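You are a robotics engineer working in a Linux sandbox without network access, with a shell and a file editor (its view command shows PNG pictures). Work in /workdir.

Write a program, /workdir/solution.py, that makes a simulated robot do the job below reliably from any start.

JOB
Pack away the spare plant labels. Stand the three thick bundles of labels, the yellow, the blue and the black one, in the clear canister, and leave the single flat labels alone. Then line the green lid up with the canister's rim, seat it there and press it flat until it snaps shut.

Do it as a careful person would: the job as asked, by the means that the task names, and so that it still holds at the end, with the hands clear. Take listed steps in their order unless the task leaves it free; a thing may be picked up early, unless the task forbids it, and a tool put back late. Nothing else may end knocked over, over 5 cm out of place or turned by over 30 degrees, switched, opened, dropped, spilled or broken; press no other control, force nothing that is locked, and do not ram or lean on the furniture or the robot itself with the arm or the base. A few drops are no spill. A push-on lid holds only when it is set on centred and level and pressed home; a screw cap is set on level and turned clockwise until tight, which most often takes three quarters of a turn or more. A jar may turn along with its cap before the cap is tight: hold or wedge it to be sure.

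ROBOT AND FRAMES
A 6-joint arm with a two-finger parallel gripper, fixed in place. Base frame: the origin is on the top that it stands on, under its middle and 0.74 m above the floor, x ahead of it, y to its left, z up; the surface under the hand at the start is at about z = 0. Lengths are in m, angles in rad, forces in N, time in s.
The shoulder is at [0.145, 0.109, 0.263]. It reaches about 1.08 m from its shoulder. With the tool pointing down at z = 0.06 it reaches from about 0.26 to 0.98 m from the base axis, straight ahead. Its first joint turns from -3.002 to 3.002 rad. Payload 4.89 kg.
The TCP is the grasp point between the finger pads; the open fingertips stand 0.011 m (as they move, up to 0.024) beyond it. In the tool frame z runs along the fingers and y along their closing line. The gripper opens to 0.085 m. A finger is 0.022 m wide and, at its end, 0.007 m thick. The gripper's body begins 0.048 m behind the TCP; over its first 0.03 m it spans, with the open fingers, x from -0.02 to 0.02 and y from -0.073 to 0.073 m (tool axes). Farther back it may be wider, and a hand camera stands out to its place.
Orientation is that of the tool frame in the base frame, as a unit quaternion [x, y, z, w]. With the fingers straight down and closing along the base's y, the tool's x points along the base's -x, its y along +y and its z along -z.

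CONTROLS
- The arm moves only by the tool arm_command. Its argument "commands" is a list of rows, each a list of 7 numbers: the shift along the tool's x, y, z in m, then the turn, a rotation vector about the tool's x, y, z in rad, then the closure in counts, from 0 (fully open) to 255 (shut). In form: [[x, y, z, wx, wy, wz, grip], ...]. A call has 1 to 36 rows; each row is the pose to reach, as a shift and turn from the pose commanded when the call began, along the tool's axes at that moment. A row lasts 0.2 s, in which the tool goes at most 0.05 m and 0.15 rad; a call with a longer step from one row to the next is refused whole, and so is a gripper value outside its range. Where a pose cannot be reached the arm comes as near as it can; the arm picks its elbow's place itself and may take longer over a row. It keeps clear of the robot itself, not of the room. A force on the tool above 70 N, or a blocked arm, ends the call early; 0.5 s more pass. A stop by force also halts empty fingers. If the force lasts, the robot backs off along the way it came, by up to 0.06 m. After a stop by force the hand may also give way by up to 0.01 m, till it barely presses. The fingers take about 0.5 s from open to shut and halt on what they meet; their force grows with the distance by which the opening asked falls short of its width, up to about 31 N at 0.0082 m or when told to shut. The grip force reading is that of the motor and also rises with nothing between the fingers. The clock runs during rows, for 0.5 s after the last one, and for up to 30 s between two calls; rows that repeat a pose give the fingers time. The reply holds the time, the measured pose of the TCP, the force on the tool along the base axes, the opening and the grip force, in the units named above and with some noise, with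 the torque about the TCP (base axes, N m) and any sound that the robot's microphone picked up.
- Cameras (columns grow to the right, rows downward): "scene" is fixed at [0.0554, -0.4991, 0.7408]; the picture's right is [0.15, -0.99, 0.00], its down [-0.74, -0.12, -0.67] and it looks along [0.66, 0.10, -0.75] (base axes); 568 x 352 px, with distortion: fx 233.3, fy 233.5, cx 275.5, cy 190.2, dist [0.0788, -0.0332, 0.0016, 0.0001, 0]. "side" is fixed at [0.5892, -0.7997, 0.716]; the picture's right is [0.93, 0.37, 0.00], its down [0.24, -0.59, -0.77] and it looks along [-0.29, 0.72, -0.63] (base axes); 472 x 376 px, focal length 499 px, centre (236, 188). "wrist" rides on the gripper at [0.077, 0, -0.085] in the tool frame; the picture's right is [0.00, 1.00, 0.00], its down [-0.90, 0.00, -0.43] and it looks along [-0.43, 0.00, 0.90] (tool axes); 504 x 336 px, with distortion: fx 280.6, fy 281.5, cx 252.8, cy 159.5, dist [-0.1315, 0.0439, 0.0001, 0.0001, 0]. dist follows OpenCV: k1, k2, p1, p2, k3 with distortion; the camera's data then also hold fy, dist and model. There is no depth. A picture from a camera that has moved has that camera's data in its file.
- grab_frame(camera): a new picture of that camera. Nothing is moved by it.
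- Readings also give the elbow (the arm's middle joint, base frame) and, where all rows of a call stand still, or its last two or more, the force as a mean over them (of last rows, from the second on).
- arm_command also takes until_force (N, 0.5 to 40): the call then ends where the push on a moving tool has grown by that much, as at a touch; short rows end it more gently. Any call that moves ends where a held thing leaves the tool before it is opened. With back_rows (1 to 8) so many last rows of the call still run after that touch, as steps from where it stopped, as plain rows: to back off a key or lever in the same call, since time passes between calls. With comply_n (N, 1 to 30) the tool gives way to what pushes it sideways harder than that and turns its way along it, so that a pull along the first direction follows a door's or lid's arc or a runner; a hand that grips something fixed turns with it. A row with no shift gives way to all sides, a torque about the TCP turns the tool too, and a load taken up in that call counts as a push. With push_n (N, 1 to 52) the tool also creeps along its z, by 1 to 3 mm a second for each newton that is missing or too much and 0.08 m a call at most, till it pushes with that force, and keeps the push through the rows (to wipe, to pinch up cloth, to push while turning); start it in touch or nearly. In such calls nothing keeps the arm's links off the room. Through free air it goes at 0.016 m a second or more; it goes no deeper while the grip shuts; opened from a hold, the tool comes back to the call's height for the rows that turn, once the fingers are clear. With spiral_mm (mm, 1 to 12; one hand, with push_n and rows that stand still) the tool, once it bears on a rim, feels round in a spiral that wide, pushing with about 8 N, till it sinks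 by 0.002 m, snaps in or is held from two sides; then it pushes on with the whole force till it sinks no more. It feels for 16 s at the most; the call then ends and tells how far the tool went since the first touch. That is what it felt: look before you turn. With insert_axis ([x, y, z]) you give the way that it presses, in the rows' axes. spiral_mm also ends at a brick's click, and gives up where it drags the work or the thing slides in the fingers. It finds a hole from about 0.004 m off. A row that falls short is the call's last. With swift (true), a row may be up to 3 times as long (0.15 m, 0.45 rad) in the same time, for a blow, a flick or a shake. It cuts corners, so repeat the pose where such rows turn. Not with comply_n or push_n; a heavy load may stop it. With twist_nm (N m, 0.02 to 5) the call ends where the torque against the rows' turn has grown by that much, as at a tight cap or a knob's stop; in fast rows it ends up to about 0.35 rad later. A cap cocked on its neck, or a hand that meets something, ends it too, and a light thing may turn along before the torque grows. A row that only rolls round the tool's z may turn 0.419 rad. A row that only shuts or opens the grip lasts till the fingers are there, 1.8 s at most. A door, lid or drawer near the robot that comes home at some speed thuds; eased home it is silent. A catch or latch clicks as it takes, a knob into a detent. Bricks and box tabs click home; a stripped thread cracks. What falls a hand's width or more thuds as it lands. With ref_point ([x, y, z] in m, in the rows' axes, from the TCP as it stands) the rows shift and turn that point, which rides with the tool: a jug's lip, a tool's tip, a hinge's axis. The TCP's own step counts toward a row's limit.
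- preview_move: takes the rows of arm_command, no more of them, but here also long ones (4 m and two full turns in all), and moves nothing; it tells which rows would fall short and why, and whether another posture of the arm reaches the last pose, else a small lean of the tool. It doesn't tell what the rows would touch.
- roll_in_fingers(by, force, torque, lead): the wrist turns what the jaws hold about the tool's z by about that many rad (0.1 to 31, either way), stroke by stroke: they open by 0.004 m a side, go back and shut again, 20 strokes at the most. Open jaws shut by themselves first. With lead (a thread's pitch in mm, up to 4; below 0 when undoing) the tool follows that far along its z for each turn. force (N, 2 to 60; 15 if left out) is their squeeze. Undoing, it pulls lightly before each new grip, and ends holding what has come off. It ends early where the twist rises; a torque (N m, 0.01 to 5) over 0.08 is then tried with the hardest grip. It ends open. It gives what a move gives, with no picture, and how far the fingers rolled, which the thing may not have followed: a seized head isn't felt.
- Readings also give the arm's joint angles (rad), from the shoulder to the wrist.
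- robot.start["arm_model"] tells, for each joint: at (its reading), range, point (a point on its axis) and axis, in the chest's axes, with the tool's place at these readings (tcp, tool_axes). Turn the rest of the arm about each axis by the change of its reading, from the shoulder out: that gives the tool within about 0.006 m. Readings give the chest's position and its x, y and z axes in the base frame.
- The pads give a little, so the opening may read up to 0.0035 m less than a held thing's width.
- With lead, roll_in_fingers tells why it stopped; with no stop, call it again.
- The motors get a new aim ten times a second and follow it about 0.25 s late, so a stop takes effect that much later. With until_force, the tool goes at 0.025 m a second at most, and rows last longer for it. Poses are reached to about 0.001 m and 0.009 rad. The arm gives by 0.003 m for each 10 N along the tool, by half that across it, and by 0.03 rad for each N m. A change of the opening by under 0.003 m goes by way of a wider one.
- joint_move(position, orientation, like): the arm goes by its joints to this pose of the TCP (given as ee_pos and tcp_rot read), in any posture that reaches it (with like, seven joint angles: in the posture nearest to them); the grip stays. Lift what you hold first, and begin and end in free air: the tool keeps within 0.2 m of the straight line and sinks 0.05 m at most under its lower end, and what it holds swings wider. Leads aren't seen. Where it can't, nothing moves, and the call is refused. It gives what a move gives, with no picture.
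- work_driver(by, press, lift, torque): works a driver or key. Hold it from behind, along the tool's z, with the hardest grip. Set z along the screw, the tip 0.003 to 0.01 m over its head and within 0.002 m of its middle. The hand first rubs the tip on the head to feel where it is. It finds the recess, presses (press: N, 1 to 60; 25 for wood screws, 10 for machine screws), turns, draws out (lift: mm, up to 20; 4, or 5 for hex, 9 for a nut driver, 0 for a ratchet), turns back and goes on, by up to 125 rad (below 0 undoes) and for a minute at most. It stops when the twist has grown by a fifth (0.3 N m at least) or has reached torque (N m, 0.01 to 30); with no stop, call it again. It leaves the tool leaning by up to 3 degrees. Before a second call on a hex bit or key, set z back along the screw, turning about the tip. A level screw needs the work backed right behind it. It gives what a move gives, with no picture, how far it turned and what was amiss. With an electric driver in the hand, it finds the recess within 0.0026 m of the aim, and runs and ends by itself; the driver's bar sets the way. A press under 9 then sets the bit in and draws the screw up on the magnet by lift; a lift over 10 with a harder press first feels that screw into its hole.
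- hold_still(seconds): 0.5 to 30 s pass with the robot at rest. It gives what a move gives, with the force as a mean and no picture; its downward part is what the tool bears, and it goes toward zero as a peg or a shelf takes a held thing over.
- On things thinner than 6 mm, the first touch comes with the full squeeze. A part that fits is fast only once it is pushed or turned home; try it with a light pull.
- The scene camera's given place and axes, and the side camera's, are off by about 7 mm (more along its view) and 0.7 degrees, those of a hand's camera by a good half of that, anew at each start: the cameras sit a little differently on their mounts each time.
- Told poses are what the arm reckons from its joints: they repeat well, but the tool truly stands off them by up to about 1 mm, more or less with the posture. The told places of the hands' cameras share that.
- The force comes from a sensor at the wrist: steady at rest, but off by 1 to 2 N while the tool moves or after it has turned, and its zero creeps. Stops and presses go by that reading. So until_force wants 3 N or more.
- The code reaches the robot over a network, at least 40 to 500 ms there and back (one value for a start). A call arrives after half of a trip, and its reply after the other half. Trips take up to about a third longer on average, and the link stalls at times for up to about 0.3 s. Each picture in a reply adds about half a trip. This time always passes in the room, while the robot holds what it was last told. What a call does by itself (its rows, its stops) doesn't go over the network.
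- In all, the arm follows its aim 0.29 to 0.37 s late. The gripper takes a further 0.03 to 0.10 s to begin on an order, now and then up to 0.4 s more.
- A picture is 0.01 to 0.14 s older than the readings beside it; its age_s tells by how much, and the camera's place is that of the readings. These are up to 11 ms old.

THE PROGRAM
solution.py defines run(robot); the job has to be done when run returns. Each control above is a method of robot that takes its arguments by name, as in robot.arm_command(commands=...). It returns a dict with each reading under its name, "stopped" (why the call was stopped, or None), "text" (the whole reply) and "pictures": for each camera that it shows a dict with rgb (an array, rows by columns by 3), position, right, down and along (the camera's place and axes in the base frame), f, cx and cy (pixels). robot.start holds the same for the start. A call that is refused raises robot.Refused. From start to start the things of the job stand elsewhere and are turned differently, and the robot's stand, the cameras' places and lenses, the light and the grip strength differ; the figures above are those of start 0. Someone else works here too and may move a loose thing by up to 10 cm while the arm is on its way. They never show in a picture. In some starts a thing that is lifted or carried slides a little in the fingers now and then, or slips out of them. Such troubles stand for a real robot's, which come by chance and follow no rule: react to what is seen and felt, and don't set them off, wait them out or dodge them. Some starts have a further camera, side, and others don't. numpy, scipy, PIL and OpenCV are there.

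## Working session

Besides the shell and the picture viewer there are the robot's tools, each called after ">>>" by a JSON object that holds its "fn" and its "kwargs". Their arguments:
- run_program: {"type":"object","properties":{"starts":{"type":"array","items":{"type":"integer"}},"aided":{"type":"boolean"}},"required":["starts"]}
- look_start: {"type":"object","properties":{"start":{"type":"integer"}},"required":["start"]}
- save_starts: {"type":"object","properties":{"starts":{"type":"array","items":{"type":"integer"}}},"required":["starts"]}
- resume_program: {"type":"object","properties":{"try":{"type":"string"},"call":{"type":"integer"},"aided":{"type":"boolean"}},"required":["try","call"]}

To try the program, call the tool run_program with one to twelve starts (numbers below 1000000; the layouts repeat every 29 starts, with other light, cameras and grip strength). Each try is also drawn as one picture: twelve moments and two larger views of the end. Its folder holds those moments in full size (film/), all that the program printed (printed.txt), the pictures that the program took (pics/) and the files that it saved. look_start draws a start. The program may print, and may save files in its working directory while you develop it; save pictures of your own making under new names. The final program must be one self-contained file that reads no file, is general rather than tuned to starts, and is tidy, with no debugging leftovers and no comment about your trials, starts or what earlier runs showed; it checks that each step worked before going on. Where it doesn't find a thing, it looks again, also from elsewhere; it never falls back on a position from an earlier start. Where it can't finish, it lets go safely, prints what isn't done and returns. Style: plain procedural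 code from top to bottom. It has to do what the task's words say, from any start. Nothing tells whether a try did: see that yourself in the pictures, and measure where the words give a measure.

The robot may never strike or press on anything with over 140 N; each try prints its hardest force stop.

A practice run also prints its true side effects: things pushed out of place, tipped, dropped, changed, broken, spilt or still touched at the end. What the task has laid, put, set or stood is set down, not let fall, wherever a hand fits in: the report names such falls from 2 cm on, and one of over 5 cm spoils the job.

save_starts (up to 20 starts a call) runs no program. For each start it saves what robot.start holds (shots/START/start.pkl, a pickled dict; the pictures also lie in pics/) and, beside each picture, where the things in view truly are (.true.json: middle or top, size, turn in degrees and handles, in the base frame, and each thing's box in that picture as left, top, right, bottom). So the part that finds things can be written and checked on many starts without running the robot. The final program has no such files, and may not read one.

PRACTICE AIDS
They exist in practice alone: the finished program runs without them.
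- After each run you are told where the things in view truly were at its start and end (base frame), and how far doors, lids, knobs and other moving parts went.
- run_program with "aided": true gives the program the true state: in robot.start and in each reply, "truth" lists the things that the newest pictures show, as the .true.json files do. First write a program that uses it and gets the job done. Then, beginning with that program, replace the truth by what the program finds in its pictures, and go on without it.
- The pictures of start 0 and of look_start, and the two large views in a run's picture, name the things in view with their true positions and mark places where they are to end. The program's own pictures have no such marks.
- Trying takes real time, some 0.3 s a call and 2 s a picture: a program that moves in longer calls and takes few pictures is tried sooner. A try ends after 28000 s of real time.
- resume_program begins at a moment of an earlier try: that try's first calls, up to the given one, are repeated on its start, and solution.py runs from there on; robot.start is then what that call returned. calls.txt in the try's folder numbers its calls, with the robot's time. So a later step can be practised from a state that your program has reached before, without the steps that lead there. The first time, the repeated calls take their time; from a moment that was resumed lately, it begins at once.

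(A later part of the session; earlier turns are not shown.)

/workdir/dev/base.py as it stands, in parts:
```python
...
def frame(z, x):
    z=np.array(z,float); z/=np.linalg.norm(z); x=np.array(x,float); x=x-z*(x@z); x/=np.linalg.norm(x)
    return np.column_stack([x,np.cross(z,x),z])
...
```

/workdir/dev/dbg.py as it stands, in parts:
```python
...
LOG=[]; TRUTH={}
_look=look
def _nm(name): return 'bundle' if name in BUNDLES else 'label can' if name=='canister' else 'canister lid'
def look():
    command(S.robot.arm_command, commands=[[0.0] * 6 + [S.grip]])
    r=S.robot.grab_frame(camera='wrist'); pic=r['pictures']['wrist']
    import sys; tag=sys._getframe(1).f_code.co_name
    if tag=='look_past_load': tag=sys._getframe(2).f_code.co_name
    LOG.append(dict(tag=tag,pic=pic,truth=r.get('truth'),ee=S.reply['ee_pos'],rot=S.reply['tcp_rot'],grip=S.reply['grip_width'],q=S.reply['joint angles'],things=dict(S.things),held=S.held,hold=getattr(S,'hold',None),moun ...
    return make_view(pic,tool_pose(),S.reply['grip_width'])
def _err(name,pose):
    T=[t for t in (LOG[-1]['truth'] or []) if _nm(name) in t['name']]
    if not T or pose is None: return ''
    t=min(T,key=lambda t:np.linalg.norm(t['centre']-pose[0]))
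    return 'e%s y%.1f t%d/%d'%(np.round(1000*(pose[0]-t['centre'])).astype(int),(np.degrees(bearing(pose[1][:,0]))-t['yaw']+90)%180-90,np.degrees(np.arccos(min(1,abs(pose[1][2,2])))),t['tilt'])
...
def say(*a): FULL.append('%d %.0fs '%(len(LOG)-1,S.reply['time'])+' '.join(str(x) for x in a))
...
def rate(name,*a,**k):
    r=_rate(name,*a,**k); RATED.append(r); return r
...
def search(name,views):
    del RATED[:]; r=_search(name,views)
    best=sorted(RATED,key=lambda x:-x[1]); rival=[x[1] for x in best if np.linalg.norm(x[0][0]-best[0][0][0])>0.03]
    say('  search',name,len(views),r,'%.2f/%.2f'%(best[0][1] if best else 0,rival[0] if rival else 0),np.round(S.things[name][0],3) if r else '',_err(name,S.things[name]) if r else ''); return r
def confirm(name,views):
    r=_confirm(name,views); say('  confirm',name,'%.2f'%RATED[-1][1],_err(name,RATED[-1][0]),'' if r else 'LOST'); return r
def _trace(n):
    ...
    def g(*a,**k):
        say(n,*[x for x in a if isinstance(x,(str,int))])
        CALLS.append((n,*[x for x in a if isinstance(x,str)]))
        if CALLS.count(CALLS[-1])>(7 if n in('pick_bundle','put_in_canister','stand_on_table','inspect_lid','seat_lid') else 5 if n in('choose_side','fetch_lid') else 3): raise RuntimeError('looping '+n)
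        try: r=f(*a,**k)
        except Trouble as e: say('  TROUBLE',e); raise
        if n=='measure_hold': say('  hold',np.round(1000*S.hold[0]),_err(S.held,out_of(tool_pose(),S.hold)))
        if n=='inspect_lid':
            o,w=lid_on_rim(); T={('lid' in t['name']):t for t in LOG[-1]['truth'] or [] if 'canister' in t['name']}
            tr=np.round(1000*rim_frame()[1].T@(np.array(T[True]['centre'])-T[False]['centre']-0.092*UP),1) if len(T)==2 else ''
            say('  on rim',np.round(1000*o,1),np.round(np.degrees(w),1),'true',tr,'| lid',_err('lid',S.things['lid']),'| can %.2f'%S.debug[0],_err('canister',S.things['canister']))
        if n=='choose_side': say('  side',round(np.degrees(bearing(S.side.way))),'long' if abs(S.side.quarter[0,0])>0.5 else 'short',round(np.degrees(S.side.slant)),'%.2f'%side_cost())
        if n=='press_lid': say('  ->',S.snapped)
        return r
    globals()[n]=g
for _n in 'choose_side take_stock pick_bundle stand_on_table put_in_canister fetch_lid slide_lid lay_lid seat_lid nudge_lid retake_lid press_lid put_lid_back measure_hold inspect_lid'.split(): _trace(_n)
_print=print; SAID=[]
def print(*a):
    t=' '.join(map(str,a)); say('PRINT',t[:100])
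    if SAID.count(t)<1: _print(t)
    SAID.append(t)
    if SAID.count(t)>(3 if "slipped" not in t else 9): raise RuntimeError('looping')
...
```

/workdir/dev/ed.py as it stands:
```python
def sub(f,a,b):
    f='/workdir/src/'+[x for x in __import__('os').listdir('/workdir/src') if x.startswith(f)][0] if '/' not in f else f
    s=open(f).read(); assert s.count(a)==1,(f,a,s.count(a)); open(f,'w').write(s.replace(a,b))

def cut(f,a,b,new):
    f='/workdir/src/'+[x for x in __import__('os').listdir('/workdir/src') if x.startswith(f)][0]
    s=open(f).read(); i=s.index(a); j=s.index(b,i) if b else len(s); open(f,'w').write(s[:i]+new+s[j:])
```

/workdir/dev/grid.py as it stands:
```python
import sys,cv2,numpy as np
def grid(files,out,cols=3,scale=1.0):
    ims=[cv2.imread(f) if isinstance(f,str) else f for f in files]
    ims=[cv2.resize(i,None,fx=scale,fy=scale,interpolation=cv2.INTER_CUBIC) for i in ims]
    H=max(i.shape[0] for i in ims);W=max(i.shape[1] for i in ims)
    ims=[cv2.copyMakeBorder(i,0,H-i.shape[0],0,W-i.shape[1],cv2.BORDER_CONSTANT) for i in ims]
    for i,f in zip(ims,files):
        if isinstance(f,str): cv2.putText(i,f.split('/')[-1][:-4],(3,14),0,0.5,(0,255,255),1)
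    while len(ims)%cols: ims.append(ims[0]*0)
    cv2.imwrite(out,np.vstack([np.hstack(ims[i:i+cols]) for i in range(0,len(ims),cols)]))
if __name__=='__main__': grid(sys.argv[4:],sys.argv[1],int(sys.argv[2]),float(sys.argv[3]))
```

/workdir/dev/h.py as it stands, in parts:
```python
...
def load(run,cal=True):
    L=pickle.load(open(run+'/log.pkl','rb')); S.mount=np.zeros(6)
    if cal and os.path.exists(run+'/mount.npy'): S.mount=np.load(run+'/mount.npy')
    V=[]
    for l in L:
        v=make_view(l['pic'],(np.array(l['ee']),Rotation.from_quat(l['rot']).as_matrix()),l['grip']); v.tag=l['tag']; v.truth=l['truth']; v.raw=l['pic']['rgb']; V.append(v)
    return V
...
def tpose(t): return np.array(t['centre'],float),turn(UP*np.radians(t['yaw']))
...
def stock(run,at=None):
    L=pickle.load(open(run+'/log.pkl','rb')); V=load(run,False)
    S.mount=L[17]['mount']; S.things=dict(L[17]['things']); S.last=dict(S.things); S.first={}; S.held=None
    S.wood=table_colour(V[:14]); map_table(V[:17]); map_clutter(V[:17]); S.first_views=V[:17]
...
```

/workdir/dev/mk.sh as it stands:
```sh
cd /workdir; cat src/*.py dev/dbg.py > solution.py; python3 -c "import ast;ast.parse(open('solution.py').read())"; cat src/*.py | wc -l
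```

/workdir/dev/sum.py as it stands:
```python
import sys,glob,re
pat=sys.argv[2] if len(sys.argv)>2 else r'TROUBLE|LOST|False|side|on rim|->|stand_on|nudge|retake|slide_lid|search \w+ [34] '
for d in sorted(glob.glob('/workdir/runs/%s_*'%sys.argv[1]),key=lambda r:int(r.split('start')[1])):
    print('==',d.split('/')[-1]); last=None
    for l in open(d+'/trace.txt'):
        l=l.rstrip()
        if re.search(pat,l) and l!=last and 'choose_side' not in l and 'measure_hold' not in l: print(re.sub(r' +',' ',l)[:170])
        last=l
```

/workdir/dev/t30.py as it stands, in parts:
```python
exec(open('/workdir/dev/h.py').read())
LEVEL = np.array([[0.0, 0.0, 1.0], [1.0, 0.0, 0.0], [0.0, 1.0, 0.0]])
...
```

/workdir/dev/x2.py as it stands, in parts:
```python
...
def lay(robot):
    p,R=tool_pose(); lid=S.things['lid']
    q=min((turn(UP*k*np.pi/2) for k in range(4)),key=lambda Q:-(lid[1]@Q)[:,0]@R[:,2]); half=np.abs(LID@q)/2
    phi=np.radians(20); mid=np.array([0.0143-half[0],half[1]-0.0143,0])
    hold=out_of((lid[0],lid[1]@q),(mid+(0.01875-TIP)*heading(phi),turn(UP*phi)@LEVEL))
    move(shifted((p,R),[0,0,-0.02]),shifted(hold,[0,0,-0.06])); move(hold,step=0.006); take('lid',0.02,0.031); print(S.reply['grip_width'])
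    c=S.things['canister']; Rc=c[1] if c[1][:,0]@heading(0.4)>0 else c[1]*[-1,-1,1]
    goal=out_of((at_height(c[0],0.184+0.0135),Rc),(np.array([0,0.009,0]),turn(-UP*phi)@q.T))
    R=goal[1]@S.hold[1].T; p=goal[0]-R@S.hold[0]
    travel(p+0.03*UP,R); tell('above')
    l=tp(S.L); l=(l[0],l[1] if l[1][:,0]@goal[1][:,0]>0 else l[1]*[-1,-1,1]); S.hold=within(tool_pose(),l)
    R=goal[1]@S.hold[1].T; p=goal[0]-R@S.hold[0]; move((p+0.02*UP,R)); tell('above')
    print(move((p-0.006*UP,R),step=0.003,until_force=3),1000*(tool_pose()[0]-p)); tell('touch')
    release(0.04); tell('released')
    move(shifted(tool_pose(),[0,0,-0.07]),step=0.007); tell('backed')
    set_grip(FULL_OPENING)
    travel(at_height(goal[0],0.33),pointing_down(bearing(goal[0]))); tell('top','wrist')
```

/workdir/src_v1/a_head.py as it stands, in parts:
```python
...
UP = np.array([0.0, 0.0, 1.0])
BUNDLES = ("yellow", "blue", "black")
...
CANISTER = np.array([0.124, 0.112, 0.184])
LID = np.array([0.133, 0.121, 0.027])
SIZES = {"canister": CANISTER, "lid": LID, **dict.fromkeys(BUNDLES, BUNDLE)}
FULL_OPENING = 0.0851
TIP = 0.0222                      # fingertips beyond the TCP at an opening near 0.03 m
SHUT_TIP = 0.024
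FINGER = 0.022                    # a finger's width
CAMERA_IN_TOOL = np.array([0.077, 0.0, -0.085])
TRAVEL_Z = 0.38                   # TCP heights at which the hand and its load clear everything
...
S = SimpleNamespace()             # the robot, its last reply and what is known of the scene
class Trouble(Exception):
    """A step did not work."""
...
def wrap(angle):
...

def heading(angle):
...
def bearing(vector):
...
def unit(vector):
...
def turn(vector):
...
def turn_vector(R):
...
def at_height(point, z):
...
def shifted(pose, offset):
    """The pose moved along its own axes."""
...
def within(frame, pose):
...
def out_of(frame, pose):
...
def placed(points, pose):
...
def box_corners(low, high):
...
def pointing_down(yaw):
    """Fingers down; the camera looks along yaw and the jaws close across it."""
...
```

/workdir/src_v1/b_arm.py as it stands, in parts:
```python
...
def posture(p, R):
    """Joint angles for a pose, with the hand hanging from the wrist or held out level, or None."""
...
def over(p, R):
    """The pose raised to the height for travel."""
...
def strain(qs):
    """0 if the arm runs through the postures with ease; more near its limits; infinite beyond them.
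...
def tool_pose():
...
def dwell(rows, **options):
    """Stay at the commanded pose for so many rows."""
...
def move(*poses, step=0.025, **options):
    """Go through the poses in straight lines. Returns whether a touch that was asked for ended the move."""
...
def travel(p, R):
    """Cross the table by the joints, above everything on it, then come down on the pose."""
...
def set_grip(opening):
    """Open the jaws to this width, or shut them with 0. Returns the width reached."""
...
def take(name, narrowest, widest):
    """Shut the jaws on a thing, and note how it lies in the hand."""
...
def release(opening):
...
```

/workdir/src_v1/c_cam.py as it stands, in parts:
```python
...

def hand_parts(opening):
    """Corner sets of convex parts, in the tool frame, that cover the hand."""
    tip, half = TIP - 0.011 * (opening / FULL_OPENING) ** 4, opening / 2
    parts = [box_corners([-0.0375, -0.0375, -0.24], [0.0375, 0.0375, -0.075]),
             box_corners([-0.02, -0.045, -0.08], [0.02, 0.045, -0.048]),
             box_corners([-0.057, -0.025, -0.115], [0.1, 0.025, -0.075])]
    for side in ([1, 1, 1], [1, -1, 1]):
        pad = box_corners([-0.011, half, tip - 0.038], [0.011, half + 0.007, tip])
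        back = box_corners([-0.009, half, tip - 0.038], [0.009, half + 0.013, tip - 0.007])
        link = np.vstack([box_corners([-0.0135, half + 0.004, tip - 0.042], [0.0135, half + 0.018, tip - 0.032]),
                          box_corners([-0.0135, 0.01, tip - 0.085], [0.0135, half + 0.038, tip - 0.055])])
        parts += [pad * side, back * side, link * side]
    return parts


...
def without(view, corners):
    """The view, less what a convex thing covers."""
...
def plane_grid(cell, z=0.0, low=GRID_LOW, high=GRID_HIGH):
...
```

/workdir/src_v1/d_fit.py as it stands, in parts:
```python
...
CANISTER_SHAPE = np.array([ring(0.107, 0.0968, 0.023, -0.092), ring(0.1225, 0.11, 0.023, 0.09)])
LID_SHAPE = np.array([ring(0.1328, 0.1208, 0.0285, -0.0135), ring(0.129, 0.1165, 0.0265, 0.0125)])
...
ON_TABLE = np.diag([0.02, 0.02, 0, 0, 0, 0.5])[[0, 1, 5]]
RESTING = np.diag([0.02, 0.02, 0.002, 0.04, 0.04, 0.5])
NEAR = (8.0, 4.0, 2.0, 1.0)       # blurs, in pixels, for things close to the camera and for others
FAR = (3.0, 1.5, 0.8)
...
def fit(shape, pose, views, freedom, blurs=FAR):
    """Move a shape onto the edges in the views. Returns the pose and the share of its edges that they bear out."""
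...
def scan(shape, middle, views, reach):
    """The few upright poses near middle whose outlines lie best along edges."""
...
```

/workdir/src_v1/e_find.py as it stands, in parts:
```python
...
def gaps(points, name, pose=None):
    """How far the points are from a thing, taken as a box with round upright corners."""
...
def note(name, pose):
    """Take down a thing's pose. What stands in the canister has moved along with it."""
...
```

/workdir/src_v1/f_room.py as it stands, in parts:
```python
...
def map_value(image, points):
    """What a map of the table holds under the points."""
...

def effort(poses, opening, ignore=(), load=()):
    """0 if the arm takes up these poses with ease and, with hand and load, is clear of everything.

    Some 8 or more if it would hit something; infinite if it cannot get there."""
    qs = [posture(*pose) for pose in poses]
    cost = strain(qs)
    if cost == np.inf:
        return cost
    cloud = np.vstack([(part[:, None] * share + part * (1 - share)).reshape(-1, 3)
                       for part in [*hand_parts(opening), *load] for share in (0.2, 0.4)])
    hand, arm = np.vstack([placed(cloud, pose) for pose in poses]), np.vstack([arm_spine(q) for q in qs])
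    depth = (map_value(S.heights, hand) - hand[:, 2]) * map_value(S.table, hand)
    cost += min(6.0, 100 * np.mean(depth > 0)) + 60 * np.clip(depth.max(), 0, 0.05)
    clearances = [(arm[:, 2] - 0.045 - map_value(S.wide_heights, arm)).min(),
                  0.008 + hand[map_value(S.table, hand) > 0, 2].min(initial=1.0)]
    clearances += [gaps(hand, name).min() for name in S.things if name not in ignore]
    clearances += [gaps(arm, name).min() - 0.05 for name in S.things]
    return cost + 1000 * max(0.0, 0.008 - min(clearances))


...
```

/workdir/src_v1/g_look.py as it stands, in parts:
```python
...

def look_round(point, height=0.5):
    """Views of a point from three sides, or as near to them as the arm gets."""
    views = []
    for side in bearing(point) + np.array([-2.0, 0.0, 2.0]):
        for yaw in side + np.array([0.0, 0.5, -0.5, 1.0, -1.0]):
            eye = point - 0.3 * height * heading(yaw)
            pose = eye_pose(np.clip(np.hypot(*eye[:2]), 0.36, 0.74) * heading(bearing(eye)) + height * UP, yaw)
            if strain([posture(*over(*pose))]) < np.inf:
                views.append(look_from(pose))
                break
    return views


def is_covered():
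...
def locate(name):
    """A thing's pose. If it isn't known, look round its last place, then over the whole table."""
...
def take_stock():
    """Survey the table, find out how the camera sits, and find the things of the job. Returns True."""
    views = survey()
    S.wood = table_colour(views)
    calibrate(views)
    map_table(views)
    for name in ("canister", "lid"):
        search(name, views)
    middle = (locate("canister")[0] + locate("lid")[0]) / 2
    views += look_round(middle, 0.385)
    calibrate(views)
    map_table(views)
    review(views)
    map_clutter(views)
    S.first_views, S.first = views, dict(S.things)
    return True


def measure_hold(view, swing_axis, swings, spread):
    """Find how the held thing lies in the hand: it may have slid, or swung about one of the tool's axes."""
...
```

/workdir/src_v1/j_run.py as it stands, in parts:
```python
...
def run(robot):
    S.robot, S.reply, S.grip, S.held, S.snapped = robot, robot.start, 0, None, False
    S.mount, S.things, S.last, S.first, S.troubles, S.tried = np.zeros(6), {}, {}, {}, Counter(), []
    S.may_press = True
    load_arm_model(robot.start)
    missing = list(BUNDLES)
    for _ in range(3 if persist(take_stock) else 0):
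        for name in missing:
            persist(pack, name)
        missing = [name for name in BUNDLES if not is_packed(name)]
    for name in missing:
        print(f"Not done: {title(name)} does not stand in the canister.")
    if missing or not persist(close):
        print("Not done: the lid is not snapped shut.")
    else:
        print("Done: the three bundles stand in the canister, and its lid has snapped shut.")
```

```bash
cd /workdir; cat > src/i_lid.py <<'E'
# ---------------------------------------------------------------- the lid
#
# The lid is wider than the jaws, so it is slid out over the table's edge and pinched across a corner.
# The finger under it would keep it from its seat. It is therefore laid askew on top of the rim,
# and turned by two fingertips until it lines up and drops home.

LEVEL = np.array([[0.0, 0.0, 1.0], [1.0, 0.0, 0.0], [0.0, 1.0, 0.0]])   # fingers along x, camera to the left
SLANT = 0.35                      # of the fingers to the lid's side
LID_OPENING = 0.04
INSET = 0.025                     # how far the lid's middle stays inside the table's edge
ON_RIM, SEATED = 0.1975, 0.18     # the height of its middle on the canister


def corner_holds(lid):
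    """Level tool poses in which the pads span a corner of the lid."""
    for k in range(4):
        pads = (np.roll(LID[:2], k) / 2 - 0.0143) * [-1, 1]
        hold = np.r_[pads, 0] + (PAD / 2 - TIP) * heading(SLANT), turn(UP * SLANT) @ LEVEL
        yield out_of((lid[0], lid[1] @ turn(UP * k * np.pi / 2)), hold)


def level_effort(hold, ignore):
    """The effort of a level hold and of the way to it, along the fingers and from above."""
    back = shifted(hold, [0, 0, -0.055])
    return effort([hold, back, over(*back)], LID_OPENING, ignore)


def edge_effort(hold, margin):
    """The effort of a hold on a lid at the table's edge, which the lower finger must miss by the margin."""
    point, out = max(S.edges, key=lambda edge: (hold[0] - edge[0]) @ edge[1])
    corners = placed(np.vstack(hand_parts(LID_OPENING)), hold)
    clearance = ((corners[corners[:, 2] < 0.004] - point) @ out).min()
    return level_effort(hold, ["lid"]) + 100 * max(0.0, 0.02 - clearance) if clearance > margin else np.inf


def edge_places():
    """Poses to which the lid could be slid, each with its cost and the outward direction of its edge."""
    here, axes = S.things["lid"]
    for (point, out), shift in product(S.edges, np.arange(-0.2, 0.21, 0.04)):
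        middle = at_height(here + ((point - here) @ out - INSET) * out + shift * np.cross(out, UP), LID[2] / 2)
        swept = np.linspace(here, middle, 20)[:, None] + box_corners(-0.35 * LID, 0.35 * LID)
        litter = np.mean((map_value(S.table, swept) > 0) & (map_value(S.bare, swept) == 0))
        length = np.linalg.norm(middle - here)
        for angle in np.radians(np.arange(30, 76, 9)) if length < 0.6 else ():
            swing = wrap(4 * (bearing(-out) + angle - SLANT - bearing(axes[:, 0]))) / 4
            lid = middle, turn(UP * (bearing(axes[:, 0]) + swing))
            hold = max(corner_holds(lid), key=lambda hold: hold[1][:, 2] @ heading(bearing(-out) + angle))
            yield edge_effort(hold, 0.011) + 20 * litter + 6 * length + 0.5 * abs(swing), lid, out


def touch_lid(R, opening):
    """Check from above that the lid is still there, and come down on its middle with the fingertips."""
    p = S.things["lid"][0]
    set_grip(FULL_OPENING)
    travel(p + 0.17 * UP, R)
    if not confirm("lid", [look()]) or np.linalg.norm(S.things["lid"][0] - p) > 0.007:
        raise Trouble("the lid is not where it was")
    set_grip(opening)
    p = p + (LID[2] / 2 + fingertips(opening)) * UP
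    move((p + 0.018 * UP, R))
    if not move((p - 0.012 * UP, R), step=0.004, until_force=5):
        raise Trouble("the fingertips did not meet the lid")


def drag_lid(steps, **options):
    """Move the fingertips on the lid by these shifts and turns, counted from where they are, then lift them."""
    dwell(3, push_n=9)
    p, R = tool_pose()
    move(*[(p + shift, turn(UP * swing) @ R) for shift, swing in steps], step=0.008, **options)
    move(shifted(tool_pose(), [0, 0, -0.05]))


def slide_lid():
    """Turn the lid and draw it out over the table's edge, with both fingertips staying over the table."""
    cost, goal, out = min(edge_places(), key=first, default=(np.inf, None, None))
    if cost == np.inf:
        raise Trouble("the lid cannot be brought to an edge within reach")
    p, R = S.things["lid"]
    swing, options = turn_vector(goal[1] @ R.T)[2], []
    for yaw in bearing(out) + np.array([0, np.pi]):
        poses = [(at_height(place, 0.04), pointing_down(angle))
                 for place, angle in ((p, yaw - swing), (p, yaw), (goal[0], yaw))]
        options.append((effort([over(*poses[0]), *poses, over(*poses[2])], FULL_OPENING, ["lid"]), poses[0][1]))
    touch_lid(min(options, key=first)[1], FULL_OPENING)
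    drag_lid([(0, swing), (at_height(goal[0] - p, 0), swing)], push_n=9)
    note("lid", goal)
    move(shifted(tool_pose(), [0.03, 0, -0.11]))
    if not confirm("lid", [look()]):
        raise Trouble("the lid did not follow the fingers")


def fetch_lid():
    """Take the lid by a corner that stands far enough out over the table's edge, or else slide it there."""
    lid = S.things["lid"]
    cost, S.perch = min(((edge_effort(hold, 0.006), hold) for hold in corner_holds(lid)), key=first)
    if cost > 6:
        return slide_lid()
    set_grip(LID_OPENING)
    travel(*shifted(S.perch, [0, 0, -0.055]))
    pose, support = fit(LID_SHAPE, lid, [look()], 0.2 * ON_TABLE, NEAR)
    if support < 0.5 or np.linalg.norm(pose[0] - lid[0]) > 0.007:
        S.things.pop("lid")
        raise Trouble("the lid is not where it was")
    move(S.perch, step=0.006)
    take("lid", 0.024, 0.031)


def put_lid_back():
    """Return the held lid to the table's edge."""
    p, R = S.perch
    travel(p + 0.05 * UP, R)
    move(S.perch, step=0.005)
    release(LID_OPENING)
    move(shifted(S.perch, [0, 0, -0.055]), step=0.01)
    S.things.pop("lid")


def laying_pose():
    """The best pose of the hand for laying the held lid askew on the rim, just clear of the canister itself."""
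    (p, axes), options = S.things["canister"], []
    up = S.hold[1][:, 2] * np.sign(S.hold[1][1, 2])
    for angle, flip in product(np.radians([-60, -50, -40, -30, 40, 50, 60, 70]), (0, np.pi)):
        R = turn(UP * (angle + flip)) @ axes @ (S.hold[1] * [1, *np.sign(S.hold[1][[1, 1], [2, 2]])]).T
        for offset in np.arange(0.006, 0.021, 0.002):
            hand = shifted((at_height(p, ON_RIM) - R @ S.hold[0], R), offset * np.array([0.97, 0, -0.26]))
            if gaps(placed(hand_cloud(LID_OPENING), hand), "canister").min() > 0.004:
                under_wrist = placed(plane_grid(0.02, 0, (-0.06, -0.3), (0.07, -0.1))[..., [0, 2, 1]], hand)
                cost = level_effort(hand, SIZES) + 100 * offset + 0.5 * abs(angle)
                options.append((cost - 3 * map_value(S.bare, under_wrist).mean(), hand))
                break
    cost, hand = min(options, key=first, default=(np.inf, None))
    if cost > 10:
        raise Trouble("there is no room to work beside the canister")
    return hand


def lay_lid():
    """Lay the held lid on the rim, having checked both the hold and the canister's place."""
    p, R = laying_pose()
    travel(p + 0.09 * UP, R)
    views = [look()]
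    move((p + 0.04 * UP, R))
    views.append(look())
    measure_hold(views[1], [0, 1, 0], np.arange(-0.4, 0.41, 0.1), [0.003, 0.002, 0.003, 0.05, 0.1, 0.05])
    views = [without(view, placed(1.1 * LID_SHAPE, out_of(view.tool, S.hold))) for view in views]
    pose, support = fit(CANISTER_SHAPE, S.things["canister"], views, 0.2 * ON_TABLE)
    S.debug = support, pose
    if support < 0.3 or np.linalg.norm(pose[0] - S.things["canister"][0]) > 0.015:
        put_lid_back()
        S.things.pop("canister")
        raise Trouble("the canister is not where it was")
    p, R = laying_pose()
    move((p + 0.02 * UP, R))
    move((p - 0.006 * UP, R), step=0.003, until_force=3)
    release(LID_OPENING)
    move(shifted(tool_pose(), [0, 0, -0.055]), step=0.007)


def inspect_lid():
    """Measure the lid, and the canister under it, from three sides."""
    set_grip(FULL_OPENING)
    views = look_round(S.things["lid"][0], 0.465, 0.22)
    lid, sure = rate("lid", S.things.pop("lid"), RESTING, views, (5.0, *FAR))
    if sure > 0.45:
        note("lid", lid)
    elif not search("lid", views) or not is_covered():
        raise Trouble("the lid is not where it was")
    views = [without(view, placed(1.05 * LID_SHAPE, S.things["lid"])) for view in views]
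    guesses = [S.last["canister"], *scan(CANISTER_SHAPE, at_height(S.things["lid"][0], CANISTER[2] / 2), views, 0.04)]
    canister, support = max((fit(CANISTER_SHAPE, guess, views, ON_TABLE) for guess in guesses), key=lambda item: item[1])
    S.debug = support, canister
    if support < 0.3:
        raise Trouble("the canister does not show under the lid")
    note("canister", canister)


def misfit_of_lid():
    """The shift and the turn that would bring the lid into its seat."""
    (p, R), (middle, axes) = S.things["lid"], S.things["canister"]
    return at_height(middle, SEATED) - p, wrap(2 * (bearing(axes[:, 0]) - bearing(R[:, 0]))) / 2


def turn_lid():
    """Centre the lid on the rim and turn it: from afar not quite into line, and from near by on through it."""
    (p, axes), (shift, swing) = S.things["lid"], misfit_of_lid()
    shift, sense = at_height(shift, 0), np.sign(swing)
    if abs(axes[2, 2]) < 0.998:
        steps = [(shift - 0.003 * unit(at_height(axes[:, 2], 0)), swing)]
    elif abs(swing) > 0.45 or np.linalg.norm(shift) > 0.006:
        steps = [(shift, swing - 0.24 * sense)]
    else:
        steps = [(shift, swing / 2), (shift, swing + 0.2 * sense)]
    options = []
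    for yaw in bearing(axes[:, 0]) + np.arange(4) * np.pi / 2:
        qs = [posture(p + 0.03 * UP, pointing_down(yaw + angle)) for angle in (0, steps[-1][1])]
        if strain(qs) < np.inf:
            R = pointing_down(yaw)
            options.append((strain(qs) + 30 * abs(R[:, 1] @ axes[:, 2]) + 0.1 * abs(qs[0][5]), R))
    touch_lid(min(options, key=first)[1], FULL_OPENING)
    drag_lid(steps)
    note("lid", (at_height(p + shift, SEATED if len(steps) > 1 else p[2]),
                 turn(UP * (swing if len(steps) > 1 else steps[0][1])) @ axes))


def press_lid():
    """Press the middle of the seated lid, harder and harder until it snaps."""
    touch_lid(pointing_down(bearing(S.things["lid"][0])), 0)
    for force in (20, 28, 35):
        dwell(8, push_n=force)
        if S.snapped:
            break
    dwell(3, push_n=3)
    move(over(*tool_pose()))


def close():
    """One step towards the closed canister. Returns whether the lid has been pressed and has snapped shut."""
    if S.held:
        locate("canister")
        lay_lid()
    elif locate("lid") and not is_covered():
        locate("canister")
        fetch_lid()
    else:
        inspect_lid()
        if np.abs(misfit_of_lid()[0]).max() < 0.005:
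            press_lid()
            return S.snapped
        turn_lid()
    return False


E
python3 - <<'E'
exec(open('dev/ed.py').read())
sub('a_',"""SHUT_TIP = 0.024
FINGER = 0.022                    # a finger's width
""","""FINGER, PAD = 0.022, 0.0375       # a finger's width and its pad's length
""")
sub('c_','''def hand_parts(opening):
    """Corner sets of convex parts, in the tool frame, that cover the hand."""
    tip, half = TIP - 0.011 * (opening / FULL_OPENING) ** 4, opening / 2
''','''def fingertips(opening):
    """How far they stand beyond the TCP."""
    return 0.024 - 0.004 * opening / FULL_OPENING - 0.009 * (opening / FULL_OPENING) ** 4


def hand_parts(opening):
    """Corner sets of convex parts, in the tool frame, that cover the hand."""
    tip, half = fingertips(opening), opening / 2
''')
sub('f_','''    cloud = np.vstack([(part[:, None] * share + part * (1 - share)).reshape(-1, 3)
                       for part in [*hand_parts(opening), *load] for share in (0.2, 0.4)])
''','''    cloud = hand_cloud(opening, load)
''')
sub('f_','''def effort(poses''','''def hand_cloud(opening, load=()):
    """Points all over the hand and its load, in the tool frame."""
    return np.vstack([(part[:, None] * share + part * (1 - share)).reshape(-1, 3)
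                      for part in [*hand_parts(opening), *load] for share in (0.2, 0.4)])


def effort(poses''')
sub('g_','def look_round(point, height=0.5):','def look_round(point, height=0.5, distance=0.15):')
sub('g_','point - 0.3 * height * heading(yaw)','point - distance * heading(yaw)')
sub('g_','look_round(middle, 0.385)','look_round(middle, 0.385, 0.115)')
sub('j_',"    S.may_press = True\n","")
sub('i_',"    up = S.hold[1][:, 2] * np.sign(S.hold[1][1, 2])\n","")
sub('i_',"(S.hold[1] * [1, *np.sign(S.hold[1][[1, 1], [2, 2]])]).T","S.hold[1].T")
s=open('dev/dbg.py').read()
i=s.index("        if n=='inspect_lid':"); j=s.index("        if n=='press_lid'")
s=s[:i]+'''        if n=='inspect_lid':
            o,w=misfit_of_lid(); T={('lid' in t['name']):t for t in LOG[-1]['truth'] or [] if 'canister' in t['name']}
            tr='%s %d t%d'%(np.round(1000*(np.array(T[False]['centre'])+0.088*UP-T[True]['centre'])).astype(int),(T[False]['yaw']-T[True]['yaw']+90)%180-90,T[True]['tilt']) if len(T)==2 else ''
            say('  on rim',np.round(1000*o,1),'%.1f t%.1f'%(np.degrees(w),np.degrees(np.arccos(S.things['lid'][1][2,2]))),'true',tr,'| lid %.2f'%RATED[-1][1],_err('lid',S.things['lid']),'| can %.2f'%S.debug[0],_err('canister',S.things['canister']))
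        if n=='lay_lid': say('  laid, can %.2f'%S.debug[0],_err('canister',S.debug[1]))
'''+s[j:]
s=s.replace("'choose_side take_stock pick_bundle stand_on_table put_in_canister fetch_lid slide_lid lay_lid seat_lid nudge_lid retake_lid press_lid put_lid_back measure_hold inspect_lid'","'take_stock pick_bundle stand_on_table put_in_canister fetch_lid slide_lid lay_lid turn_lid press_lid put_lid_back measure_hold inspect_lid'").replace("'seat_lid'","'turn_lid'")
open('dev/dbg.py','w').write(s)
s=open('dev/sum.py').read().replace("side|on rim|->|stand_on|nudge|retake|slide_lid","laid|hold|on rim|->|stand_on|slide_lid"); open('dev/sum.py','w').write(s)
E
cat > dev/t31.py <<'E'
exec(open('/workdir/dev/h.py').read())
seen={}
for r in sorted(glob.glob('runs/04[2-9]_*/log.pkl')): seen[int(r.split('start')[1].split('/')[0])%29]=r[:-8]
for s,r in sorted(seen.items()):
    try: L,V=stock(r)
    except Exception as e: print(s,'skip'); continue
    for b in BUNDLES: S.things.pop(b,None)
    t=time.time(); cost,goal,out=min(edge_places(),key=first); t=time.time()-t
    d=np.linalg.norm(goal[0]-S.things['lid'][0]); S.things['lid']=goal
    c,h=min(((edge_effort(hold, 0.006), hold) for hold in corner_holds(goal)), key=first)
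    S.hold=within(h,S.things.pop('lid')); t2=time.time()
    try: l=laying_pose()
    except Trouble as e: print(s,e); continue
    t2=time.time()-t2; lid=out_of(l,S.hold); can=S.things['canister']
    print(s,'edge %.1f d %.2f c %.1f a %d'%(cost,d,c,np.degrees(wrap(bearing(h[1][:,2])-bearing(-out)))),np.round(posture(*h)[[0,2,4]],1),'| lay %.1f off %.0f th %d'%(level_effort(l,SIZES),1000*np.linalg.norm((lid[0]-can[0])[:2]),np.degrees(wrap(2*(bearing(lid[1][:,0])-bearing(can[1][:,0])))/2)),np.round(posture(*l)[[0,2,4]],1),'%.1fs %.1fs'%(t,t2),flush=True)
E
python3 dev/t31.py
```

```text
3 edge inf d 0.21 c inf a -60 [-0.2  1.1  1.5] | lay 0.1 off 8 th -40 [-1.   2.3 -1.8] 1.3s 0.1s
5 edge inf d 0.21 c inf a -60 [-0.2  1.1  1.5] | lay 0.1 off 16 th 39 [-0.8  2.4 -2. ] 1.3s 0.1s
6 edge 44.8 d 0.58 c 41.3 a 30 [2.6 1.9 2.6] | lay 0.0 off 16 th 39 [-0.9  2.1 -1.1] 1.3s 0.2s
7 edge 44.9 d 0.57 c 41.3 a 29 [2.6 1.9 2.6] | lay 0.0 off 10 th -49 [-1.6  2.2  0.9] 1.3s 0.1s
8 edge 5.6 d 0.60 c 1.9 a 29 [1.8 2.  2.6] | lay 0.5 off 8 th -30 [-1.   1.1  2.1] 1.3s 0.1s
9 edge inf d 0.21 c inf a -59 [-0.2  1.1  1.5] | lay 0.0 off 16 th 39 [-1.   2.3 -2.2] 1.2s 0.1s
10 edge 5.0 d 0.60 c 1.1 a 29 [1.9 2.  2.5] | lay 0.0 off 14 th 49 [-1.1  2.1 -2.1] 1.3s 0.2s
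11 edge inf d 0.21 c inf a -60 [-0.2  1.1  1.5] | lay 0.0 off 16 th 39 [-0.9  2.3 -1.9] 1.3s 0.1s
12 edge 44.9 d 0.57 c 41.3 a 29 [2.6 1.9 2.6] | lay 0.8 off 10 th -49 [-1.   2.4 -0.7] 1.2s 0.1s
13 edge 5.0 d 0.58 c 0.9 a 29 [1.9 2.  2.5] | lay 1.5 off 16 th 39 [-1.   2.6 -2. ] 1.3s 0.1s
14 edge 44.9 d 0.59 c 40.9 a 29 [2.  2.  2.6] | lay 0.0 off 10 th -49 [-1.8  1.6  0.6] 1.2s 0.1s
15 edge inf d 0.21 c inf a -60 [-0.2  1.1  1.5] | lay 0.0 off 14 th 59 [-0.7  2.1 -2.2] 1.2s 0.2s
16 edge inf d 0.21 c inf a -60 [-0.2  1.1  1.5] | lay 0.0 off 14 th 49 [-1.1  2.3 -1.8] 1.3s 0.1s
17 edge 5.6 d 0.60 c 1.9 a 29 [1.8 2.  2.6] | lay 0.0 off 14 th 59 [-0.7  2.2 -2.2] 1.3s 0.1s
18 edge inf d 0.21 c inf a -60 [-0.2  1.1  1.5] | lay 0.0 off 14 th 49 [-1.5  1.2  1.1] 1.3s 0.1s
19 edge 5.5 d 0.60 c 1.9 a 29 [1.8 2.  2.6] | lay 1.9 off 8 th -40 [-1.8  1.   1.2] 1.3s 0.1s
20 edge inf d 0.21 c inf a -60 [-0.2  1.1  1.5] | lay 0.0 off 8 th -40 [-1.1  2.3 -1.8] 1.3s 0.1s
21 edge inf d 0.21 c inf a -60 [-0.2  1.1  1.5] | lay 0.1 off 14 th 49 [-0.8  2.4 -2.3] 1.3s 0.1s
```

```bash
cd /workdir; python3 - <<'E'
exec(open('dev/ed.py').read())
cut('i_','def corner_holds','def level_effort','''def corner_holds(lid):
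    """Level tool poses in which the pads span a corner of the lid, with the camera on the outer side."""
    for k, side in product(range(4), (1, -1)):
        pads = np.r_[np.roll(LID[:2], k) / 2 - 0.0143, 0] * [-1, side, 1]
        R = turn(UP * side * SLANT) @ LEVEL * [side, side, 1]
        yield out_of((lid[0], lid[1] @ turn(UP * k * np.pi / 2)), (pads + (PAD / 2 - TIP) * R[:, 2], R))


''')
sub('i_','''        for angle in np.radians(np.arange(30, 76, 9)) if length < 0.6 else ():
            swing = wrap(4 * (bearing(-out) + angle - SLANT - bearing(axes[:, 0]))) / 4
''','''        for angle in np.radians([-70, -60, -50, -40, -30, 30, 40, 50, 60, 70]) if length < 0.6 else ():
            swing = wrap(4 * (bearing(-out) + angle - SLANT * np.sign(angle) - bearing(axes[:, 0]))) / 4
''')
sub('i_','np.radians([-60, -50, -40, -30, 40, 50, 60, 70])','np.radians([-60, -50, -40, -30, 30, 40, 50, 60])')
sub('i_','np.arange(0.006, 0.021, 0.002)','np.arange(0.006, 0.017, 0.002)')
E
python3 dev/t31.py; python3 - <<'E'
exec(open('/workdir/dev/h.py').read())
for r in ('049_start15','049_start16','049_start18','048_start5'):
    L,V=stock('runs/'+r); print([(np.round(p[:2],2),round(np.degrees(bearing(o)))) for p,o in S.edges],np.round(S.things['lid'][0],2))
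E
```

```text
3 edge 3.3 d 0.21 c 1.5 a -70 [-0.1  1.   1.2] | lay 3.2 off 14 th 59 [-1.7  1.8  0. ] 3.3s 0.1s
5 edge 3.3 d 0.21 c 1.5 a -70 [-0.1  1.   1.2] | lay 0.7 off 14 th 59 [-1.   2.5 -2.2] 3.1s 0.1s
6 edge 1.1 d 0.14 c 0.0 a -49 [0.6 1.3 1.6] | lay 0.0 off 8 th -50 [-0.7  2.1 -2. ] 2.8s 0.2s
7 edge 1.6 d 0.10 c 0.0 a -49 [0.6 1.2 1.7] | lay 0.0 off 12 th 29 [-0.4  1.4  2. ] 2.8s 0.1s
8 edge 3.1 d 0.21 c 1.5 a -70 [-0.1  1.   1.2] | lay 0.0 off 8 th 29 [-0.7  1.5  2.1] 3.3s 0.1s
9 edge 3.1 d 0.21 c 1.5 a -70 [-0.1  1.   1.2] | lay 0.9 off 14 th 59 [-1.2  2.4 -2.4] 3.3s 0.1s
10 edge 1.5 d 0.21 c 0.0 a -49 [0.  1.1 1.5] | lay 1.9 off 6 th -59 [-1.8  0.9  0.6] 3.2s 0.1s
11 edge 2.9 d 0.21 c 1.3 a -69 [-0.1  1.   1.2] | lay 0.1 off 14 th 59 [-1.1  2.4 -2.2] 3.0s 0.1s
12 edge 0.9 d 0.10 c 0.0 a -50 [0.6 1.2 1.7] | lay 0.3 off 12 th 29 [-0.6  2.4 -1.9] 2.7s 0.1s
13 edge 1.3 d 0.17 c 0.0 a -49 [-0.1  1.2  1.6] | lay 0.0 off 8 th -49 [-1.6  1.2  1. ] 3.0s 0.1s
14 edge 1.3 d 0.17 c 0.0 a -49 [-0.1  1.2  1.6] | lay 0.0 off 10 th -40 [-1.2  2.3 -2.1] 2.7s 0.1s
15 edge 3.1 d 0.21 c 1.5 a -70 [-0.1  1.   1.2] | lay 0.0 off 8 th 30 [-1.5  1.2  0.5] 3.0s 0.1s
16 edge 3.2 d 0.21 c 1.5 a -70 [-0.1  1.   1.2] | lay 0.0 off 14 th 59 [-1.1  2.3 -2.3] 3.0s 0.1s
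17 edge 3.0 d 0.21 c 1.4 a -70 [-0.1  1.   1.2] | lay 0.0 off 8 th 40 [-1.5  1.1  0.6] 3.0s 0.1s
18 edge 3.1 d 0.21 c 1.5 a -70 [-0.1  1.   1.2] | lay 0.1 off 10 th 49 [-1.6  1.4  0.4] 2.9s 0.1s
19 edge 3.0 d 0.21 c 1.4 a -70 [-0.1  1.   1.2] | lay 1.0 off 8 th 29 [-1.4  2.5 -1.8] 2.8s 0.1s
20 there is no room to work beside the canister
21 edge 2.9 d 0.21 c 1.3 a -70 [-0.1  1.   1.2] | lay 0.0 off 8 th 40 [-1.6  1.3  0.8] 2.9s 0.1s
[(array([ 0.88, -0.2 ]), 45), (array([0.23, 0.44]), 135), (array([-0.06,  0.14]), 142), (array([-0.3 , -0.19]), -151), (array([ 0.24, -1.  ]), -45)] [ 0.6  -0.04  0.01]
[(array([ 0.88, -0.2 ]), 45), (array([0.24, 0.44]), 135), (array([-0.07,  0.14]), 143), (array([-0.29, -0.15]), -153), (array([ 0.24, -1.  ]), -45)] [ 0.59 -0.04  0.01]
[(array([ 0.86, -0.18]), 45), (array([0.23, 0.44]), 135), (array([-0.05,  0.16]), 140), (array([-0.3 , -0.22]), -151), (array([ 0.24, -1.  ]), -45)] [ 0.59 -0.04  0.01]
[(array([ 0.88, -0.2 ]), 45), (array([0.23, 0.44]), 135), (array([-0.04,  0.17]), 141), (array([-0.3 , -0.14]), -153), (array([ 0.24, -1.  ]), -45)] [ 0.59 -0.04  0.01]
```

```bash
cd /workdir; cat > dev/t32.py <<'E'
exec(open('/workdir/dev/h.py').read())
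import json
S.heights=np.zeros((338,475)); S.table=np.zeros((338,475),np.uint8); S.wide_heights=S.heights
for s in range(29):
    T=[t for f in glob.glob('shots/%d/**/*.true.json'%s,recursive=True) for t in (lambda d:d if isinstance(d,list) else d.get('things',d))(json.load(open(f)))]
    c=tpose([t for t in T if 'label can' in t['name']][0]); S.things={'canister':c}; l=[t['centre'][:2] for t in T if 'canister lid' in t['name']]
    rows=[]
    for side in (-1,):
        row=''
        for a in range(0,360,5):
            R=turn(UP*np.radians(a))@c[1]@LEVEL*[side,side,1]
            p=at_height(c[0],ON_RIM)+R@np.array([0.071,0,-0.037])
            e=level_effort((p,R),SIZES); row+='|' if a%90==0 else ''; row+='.' if e>9 else str(int(e))
        rows.append(row)
    print('%2d'%s,np.round(c[0][:2],2),*rows,l[0] if l else '')
E
python3 dev/t32.py; python3 - <<'E'
exec(open('/workdir/dev/h.py').read())
L,V=stock('runs/049_start15')
here,axes=S.things['lid']; point,out=S.edges[0]
for shift in np.arange(-0.2,0.21,0.08):
    middle = at_height(here + ((point - here) @ out - INSET) * out + shift * np.cross(out, UP), LID[2] / 2); row=[]
    for angle in np.radians([-70,-60,-50,-40,-30]):
        lid=middle,turn(UP*(bearing(-out)+angle+SLANT)); hold = max(corner_holds(lid), key=lambda hold: hold[1][:, 2] @ heading(bearing(-out) + angle))
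        q=posture(*hold); row.append('%.1f/%.1f %s'%(edge_effort(hold,0.011),level_effort(hold,['lid']),None if q is None else np.round(q[[2,4]],1)))
    print(np.round(middle[:2],2),*row)
E
```

```text
 0 [ 0.36 -0.44] |01...............0|0112222...........|...000000000124...|...............531 
 1 [ 0.53 -0.26] |333322110000000012|3.................|..3211............|...100112222211122 [0.45, 0.19]
 2 [ 0.33 -0.54] |......000013......|..................|..................|000000110......... 
 3 [ 0.41 -0.47] |00....333221100000|12................|..................|.......00000111110 [0.594, -0.042]
 4 [ 0.51 -0.12] |332110000000000...|.........122......|..2233322110000000|000000001122334443 [0.45, 0.34]
 5 [ 0.38 -0.43] |.......00112222...|.........110000000|00135.............|.....52111........ [0.594, -0.042]
 6 [ 0.64 -0.4 ] |..................|..................|000000000000000011|233322113......... 
 7 [ 0.42 -0.22] |000000000000000000|0000000000001.....|......2...........|.....0000000000000 [0.45, 0.19]
 8 [ 0.32 -0.32] |.........000000000|000000000000000000|0000000000........|...2.............. 
 9 [ 0.24 -0.5 ] |.00123............|......531011......|........0011222...|.................. 
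10 [ 0.26 -0.58] |..........00000000|..................|..13..............|.................. 
11 [ 0.37 -0.49] |24................|..................|......1000011111..|..........11000000 [0.594, -0.042]
12 [ 0.61 -0.25] |.................0|000001100000112333|32210000013.......|.................. 
13 [ 0.28 -0.41] |000000112234444433|2210000000000.....|.......112........|................00 [0.523, -0.113]
14 [ 0.37 -0.55] |....000000000000..|......221100013...|..................|.................. [0.523, -0.113]
15 [ 0.45 -0.44] |0000013...........|..................|............000001|111100012233332210 
16 [ 0.31 -0.53] |.......100001111..|...............000|124...............|.................. 
17 [ 0.42 -0.43] |............000011|121110.....3322110|000000125.........|.................. [0.594, -0.042]
18 [ 0.42 -0.44] |32211000000023....|..................|..................|00011122111......3 
19 [ 0.27 -0.54] |..................|................00|000111............|........012....... 
20 [ 0.32 -0.54] |..............0000|13................|..................|........000000110. 
21 [ 0.32 -0.39] |...........112....|..................|0000000000122345..|.5433211000000001. 
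22 [ 0.39 -0.47] |0024..............|..................|........0000111111|1.........21100000 [0.594, -0.042]
23 [0.59 0.19] |.......00011122111|012233332110000000|124...............|.................. 
24 [ 0.3 -0.3] |1.................|..................|.00000000000000000|000000000000000000 [0.594, -0.042]
25 [ 0.36 -0.55] |....000000000000..|.......221000014..|..................|.................. 
26 [ 0.29 -0.47] |..........321000..|.............01122|..................|...00000123....... [0.594, -0.042]
27 [ 0.36 -0.51] |..................|.............00000|011100...........1|10000023.......... [0.559, -0.078]
28 [ 0.27 -0.48] |..0000124.........|.......4210001....|..........00122...|.................. [0.594, -0.042]
[0.5  0.14] 1.5/1.2 [1.  1.2] 2.3/2.3 [0.9 1.3] 3.3/3.3 [0.8 1.4] 3.9/3.7 [0.8 1.5] 4.3/3.6 [0.8 1.6]
[0.55 0.09] inf/inf [0.6 1.3] inf/inf [0.6 1.4] inf/inf [0.5 1.5] inf/inf [0.5 1.6] inf/inf [0.6 1.7]
[0.61 0.03] inf/inf None inf/inf None inf/inf None inf/inf None inf/inf None
[ 0.67 -0.03] inf/inf None inf/inf None inf/inf None inf/inf None inf/inf None
[ 0.72 -0.08] inf/inf None inf/inf None inf/inf None inf/inf None inf/inf None
[ 0.78 -0.14] inf/inf None inf/inf None inf/inf None inf/inf None inf/inf None
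```

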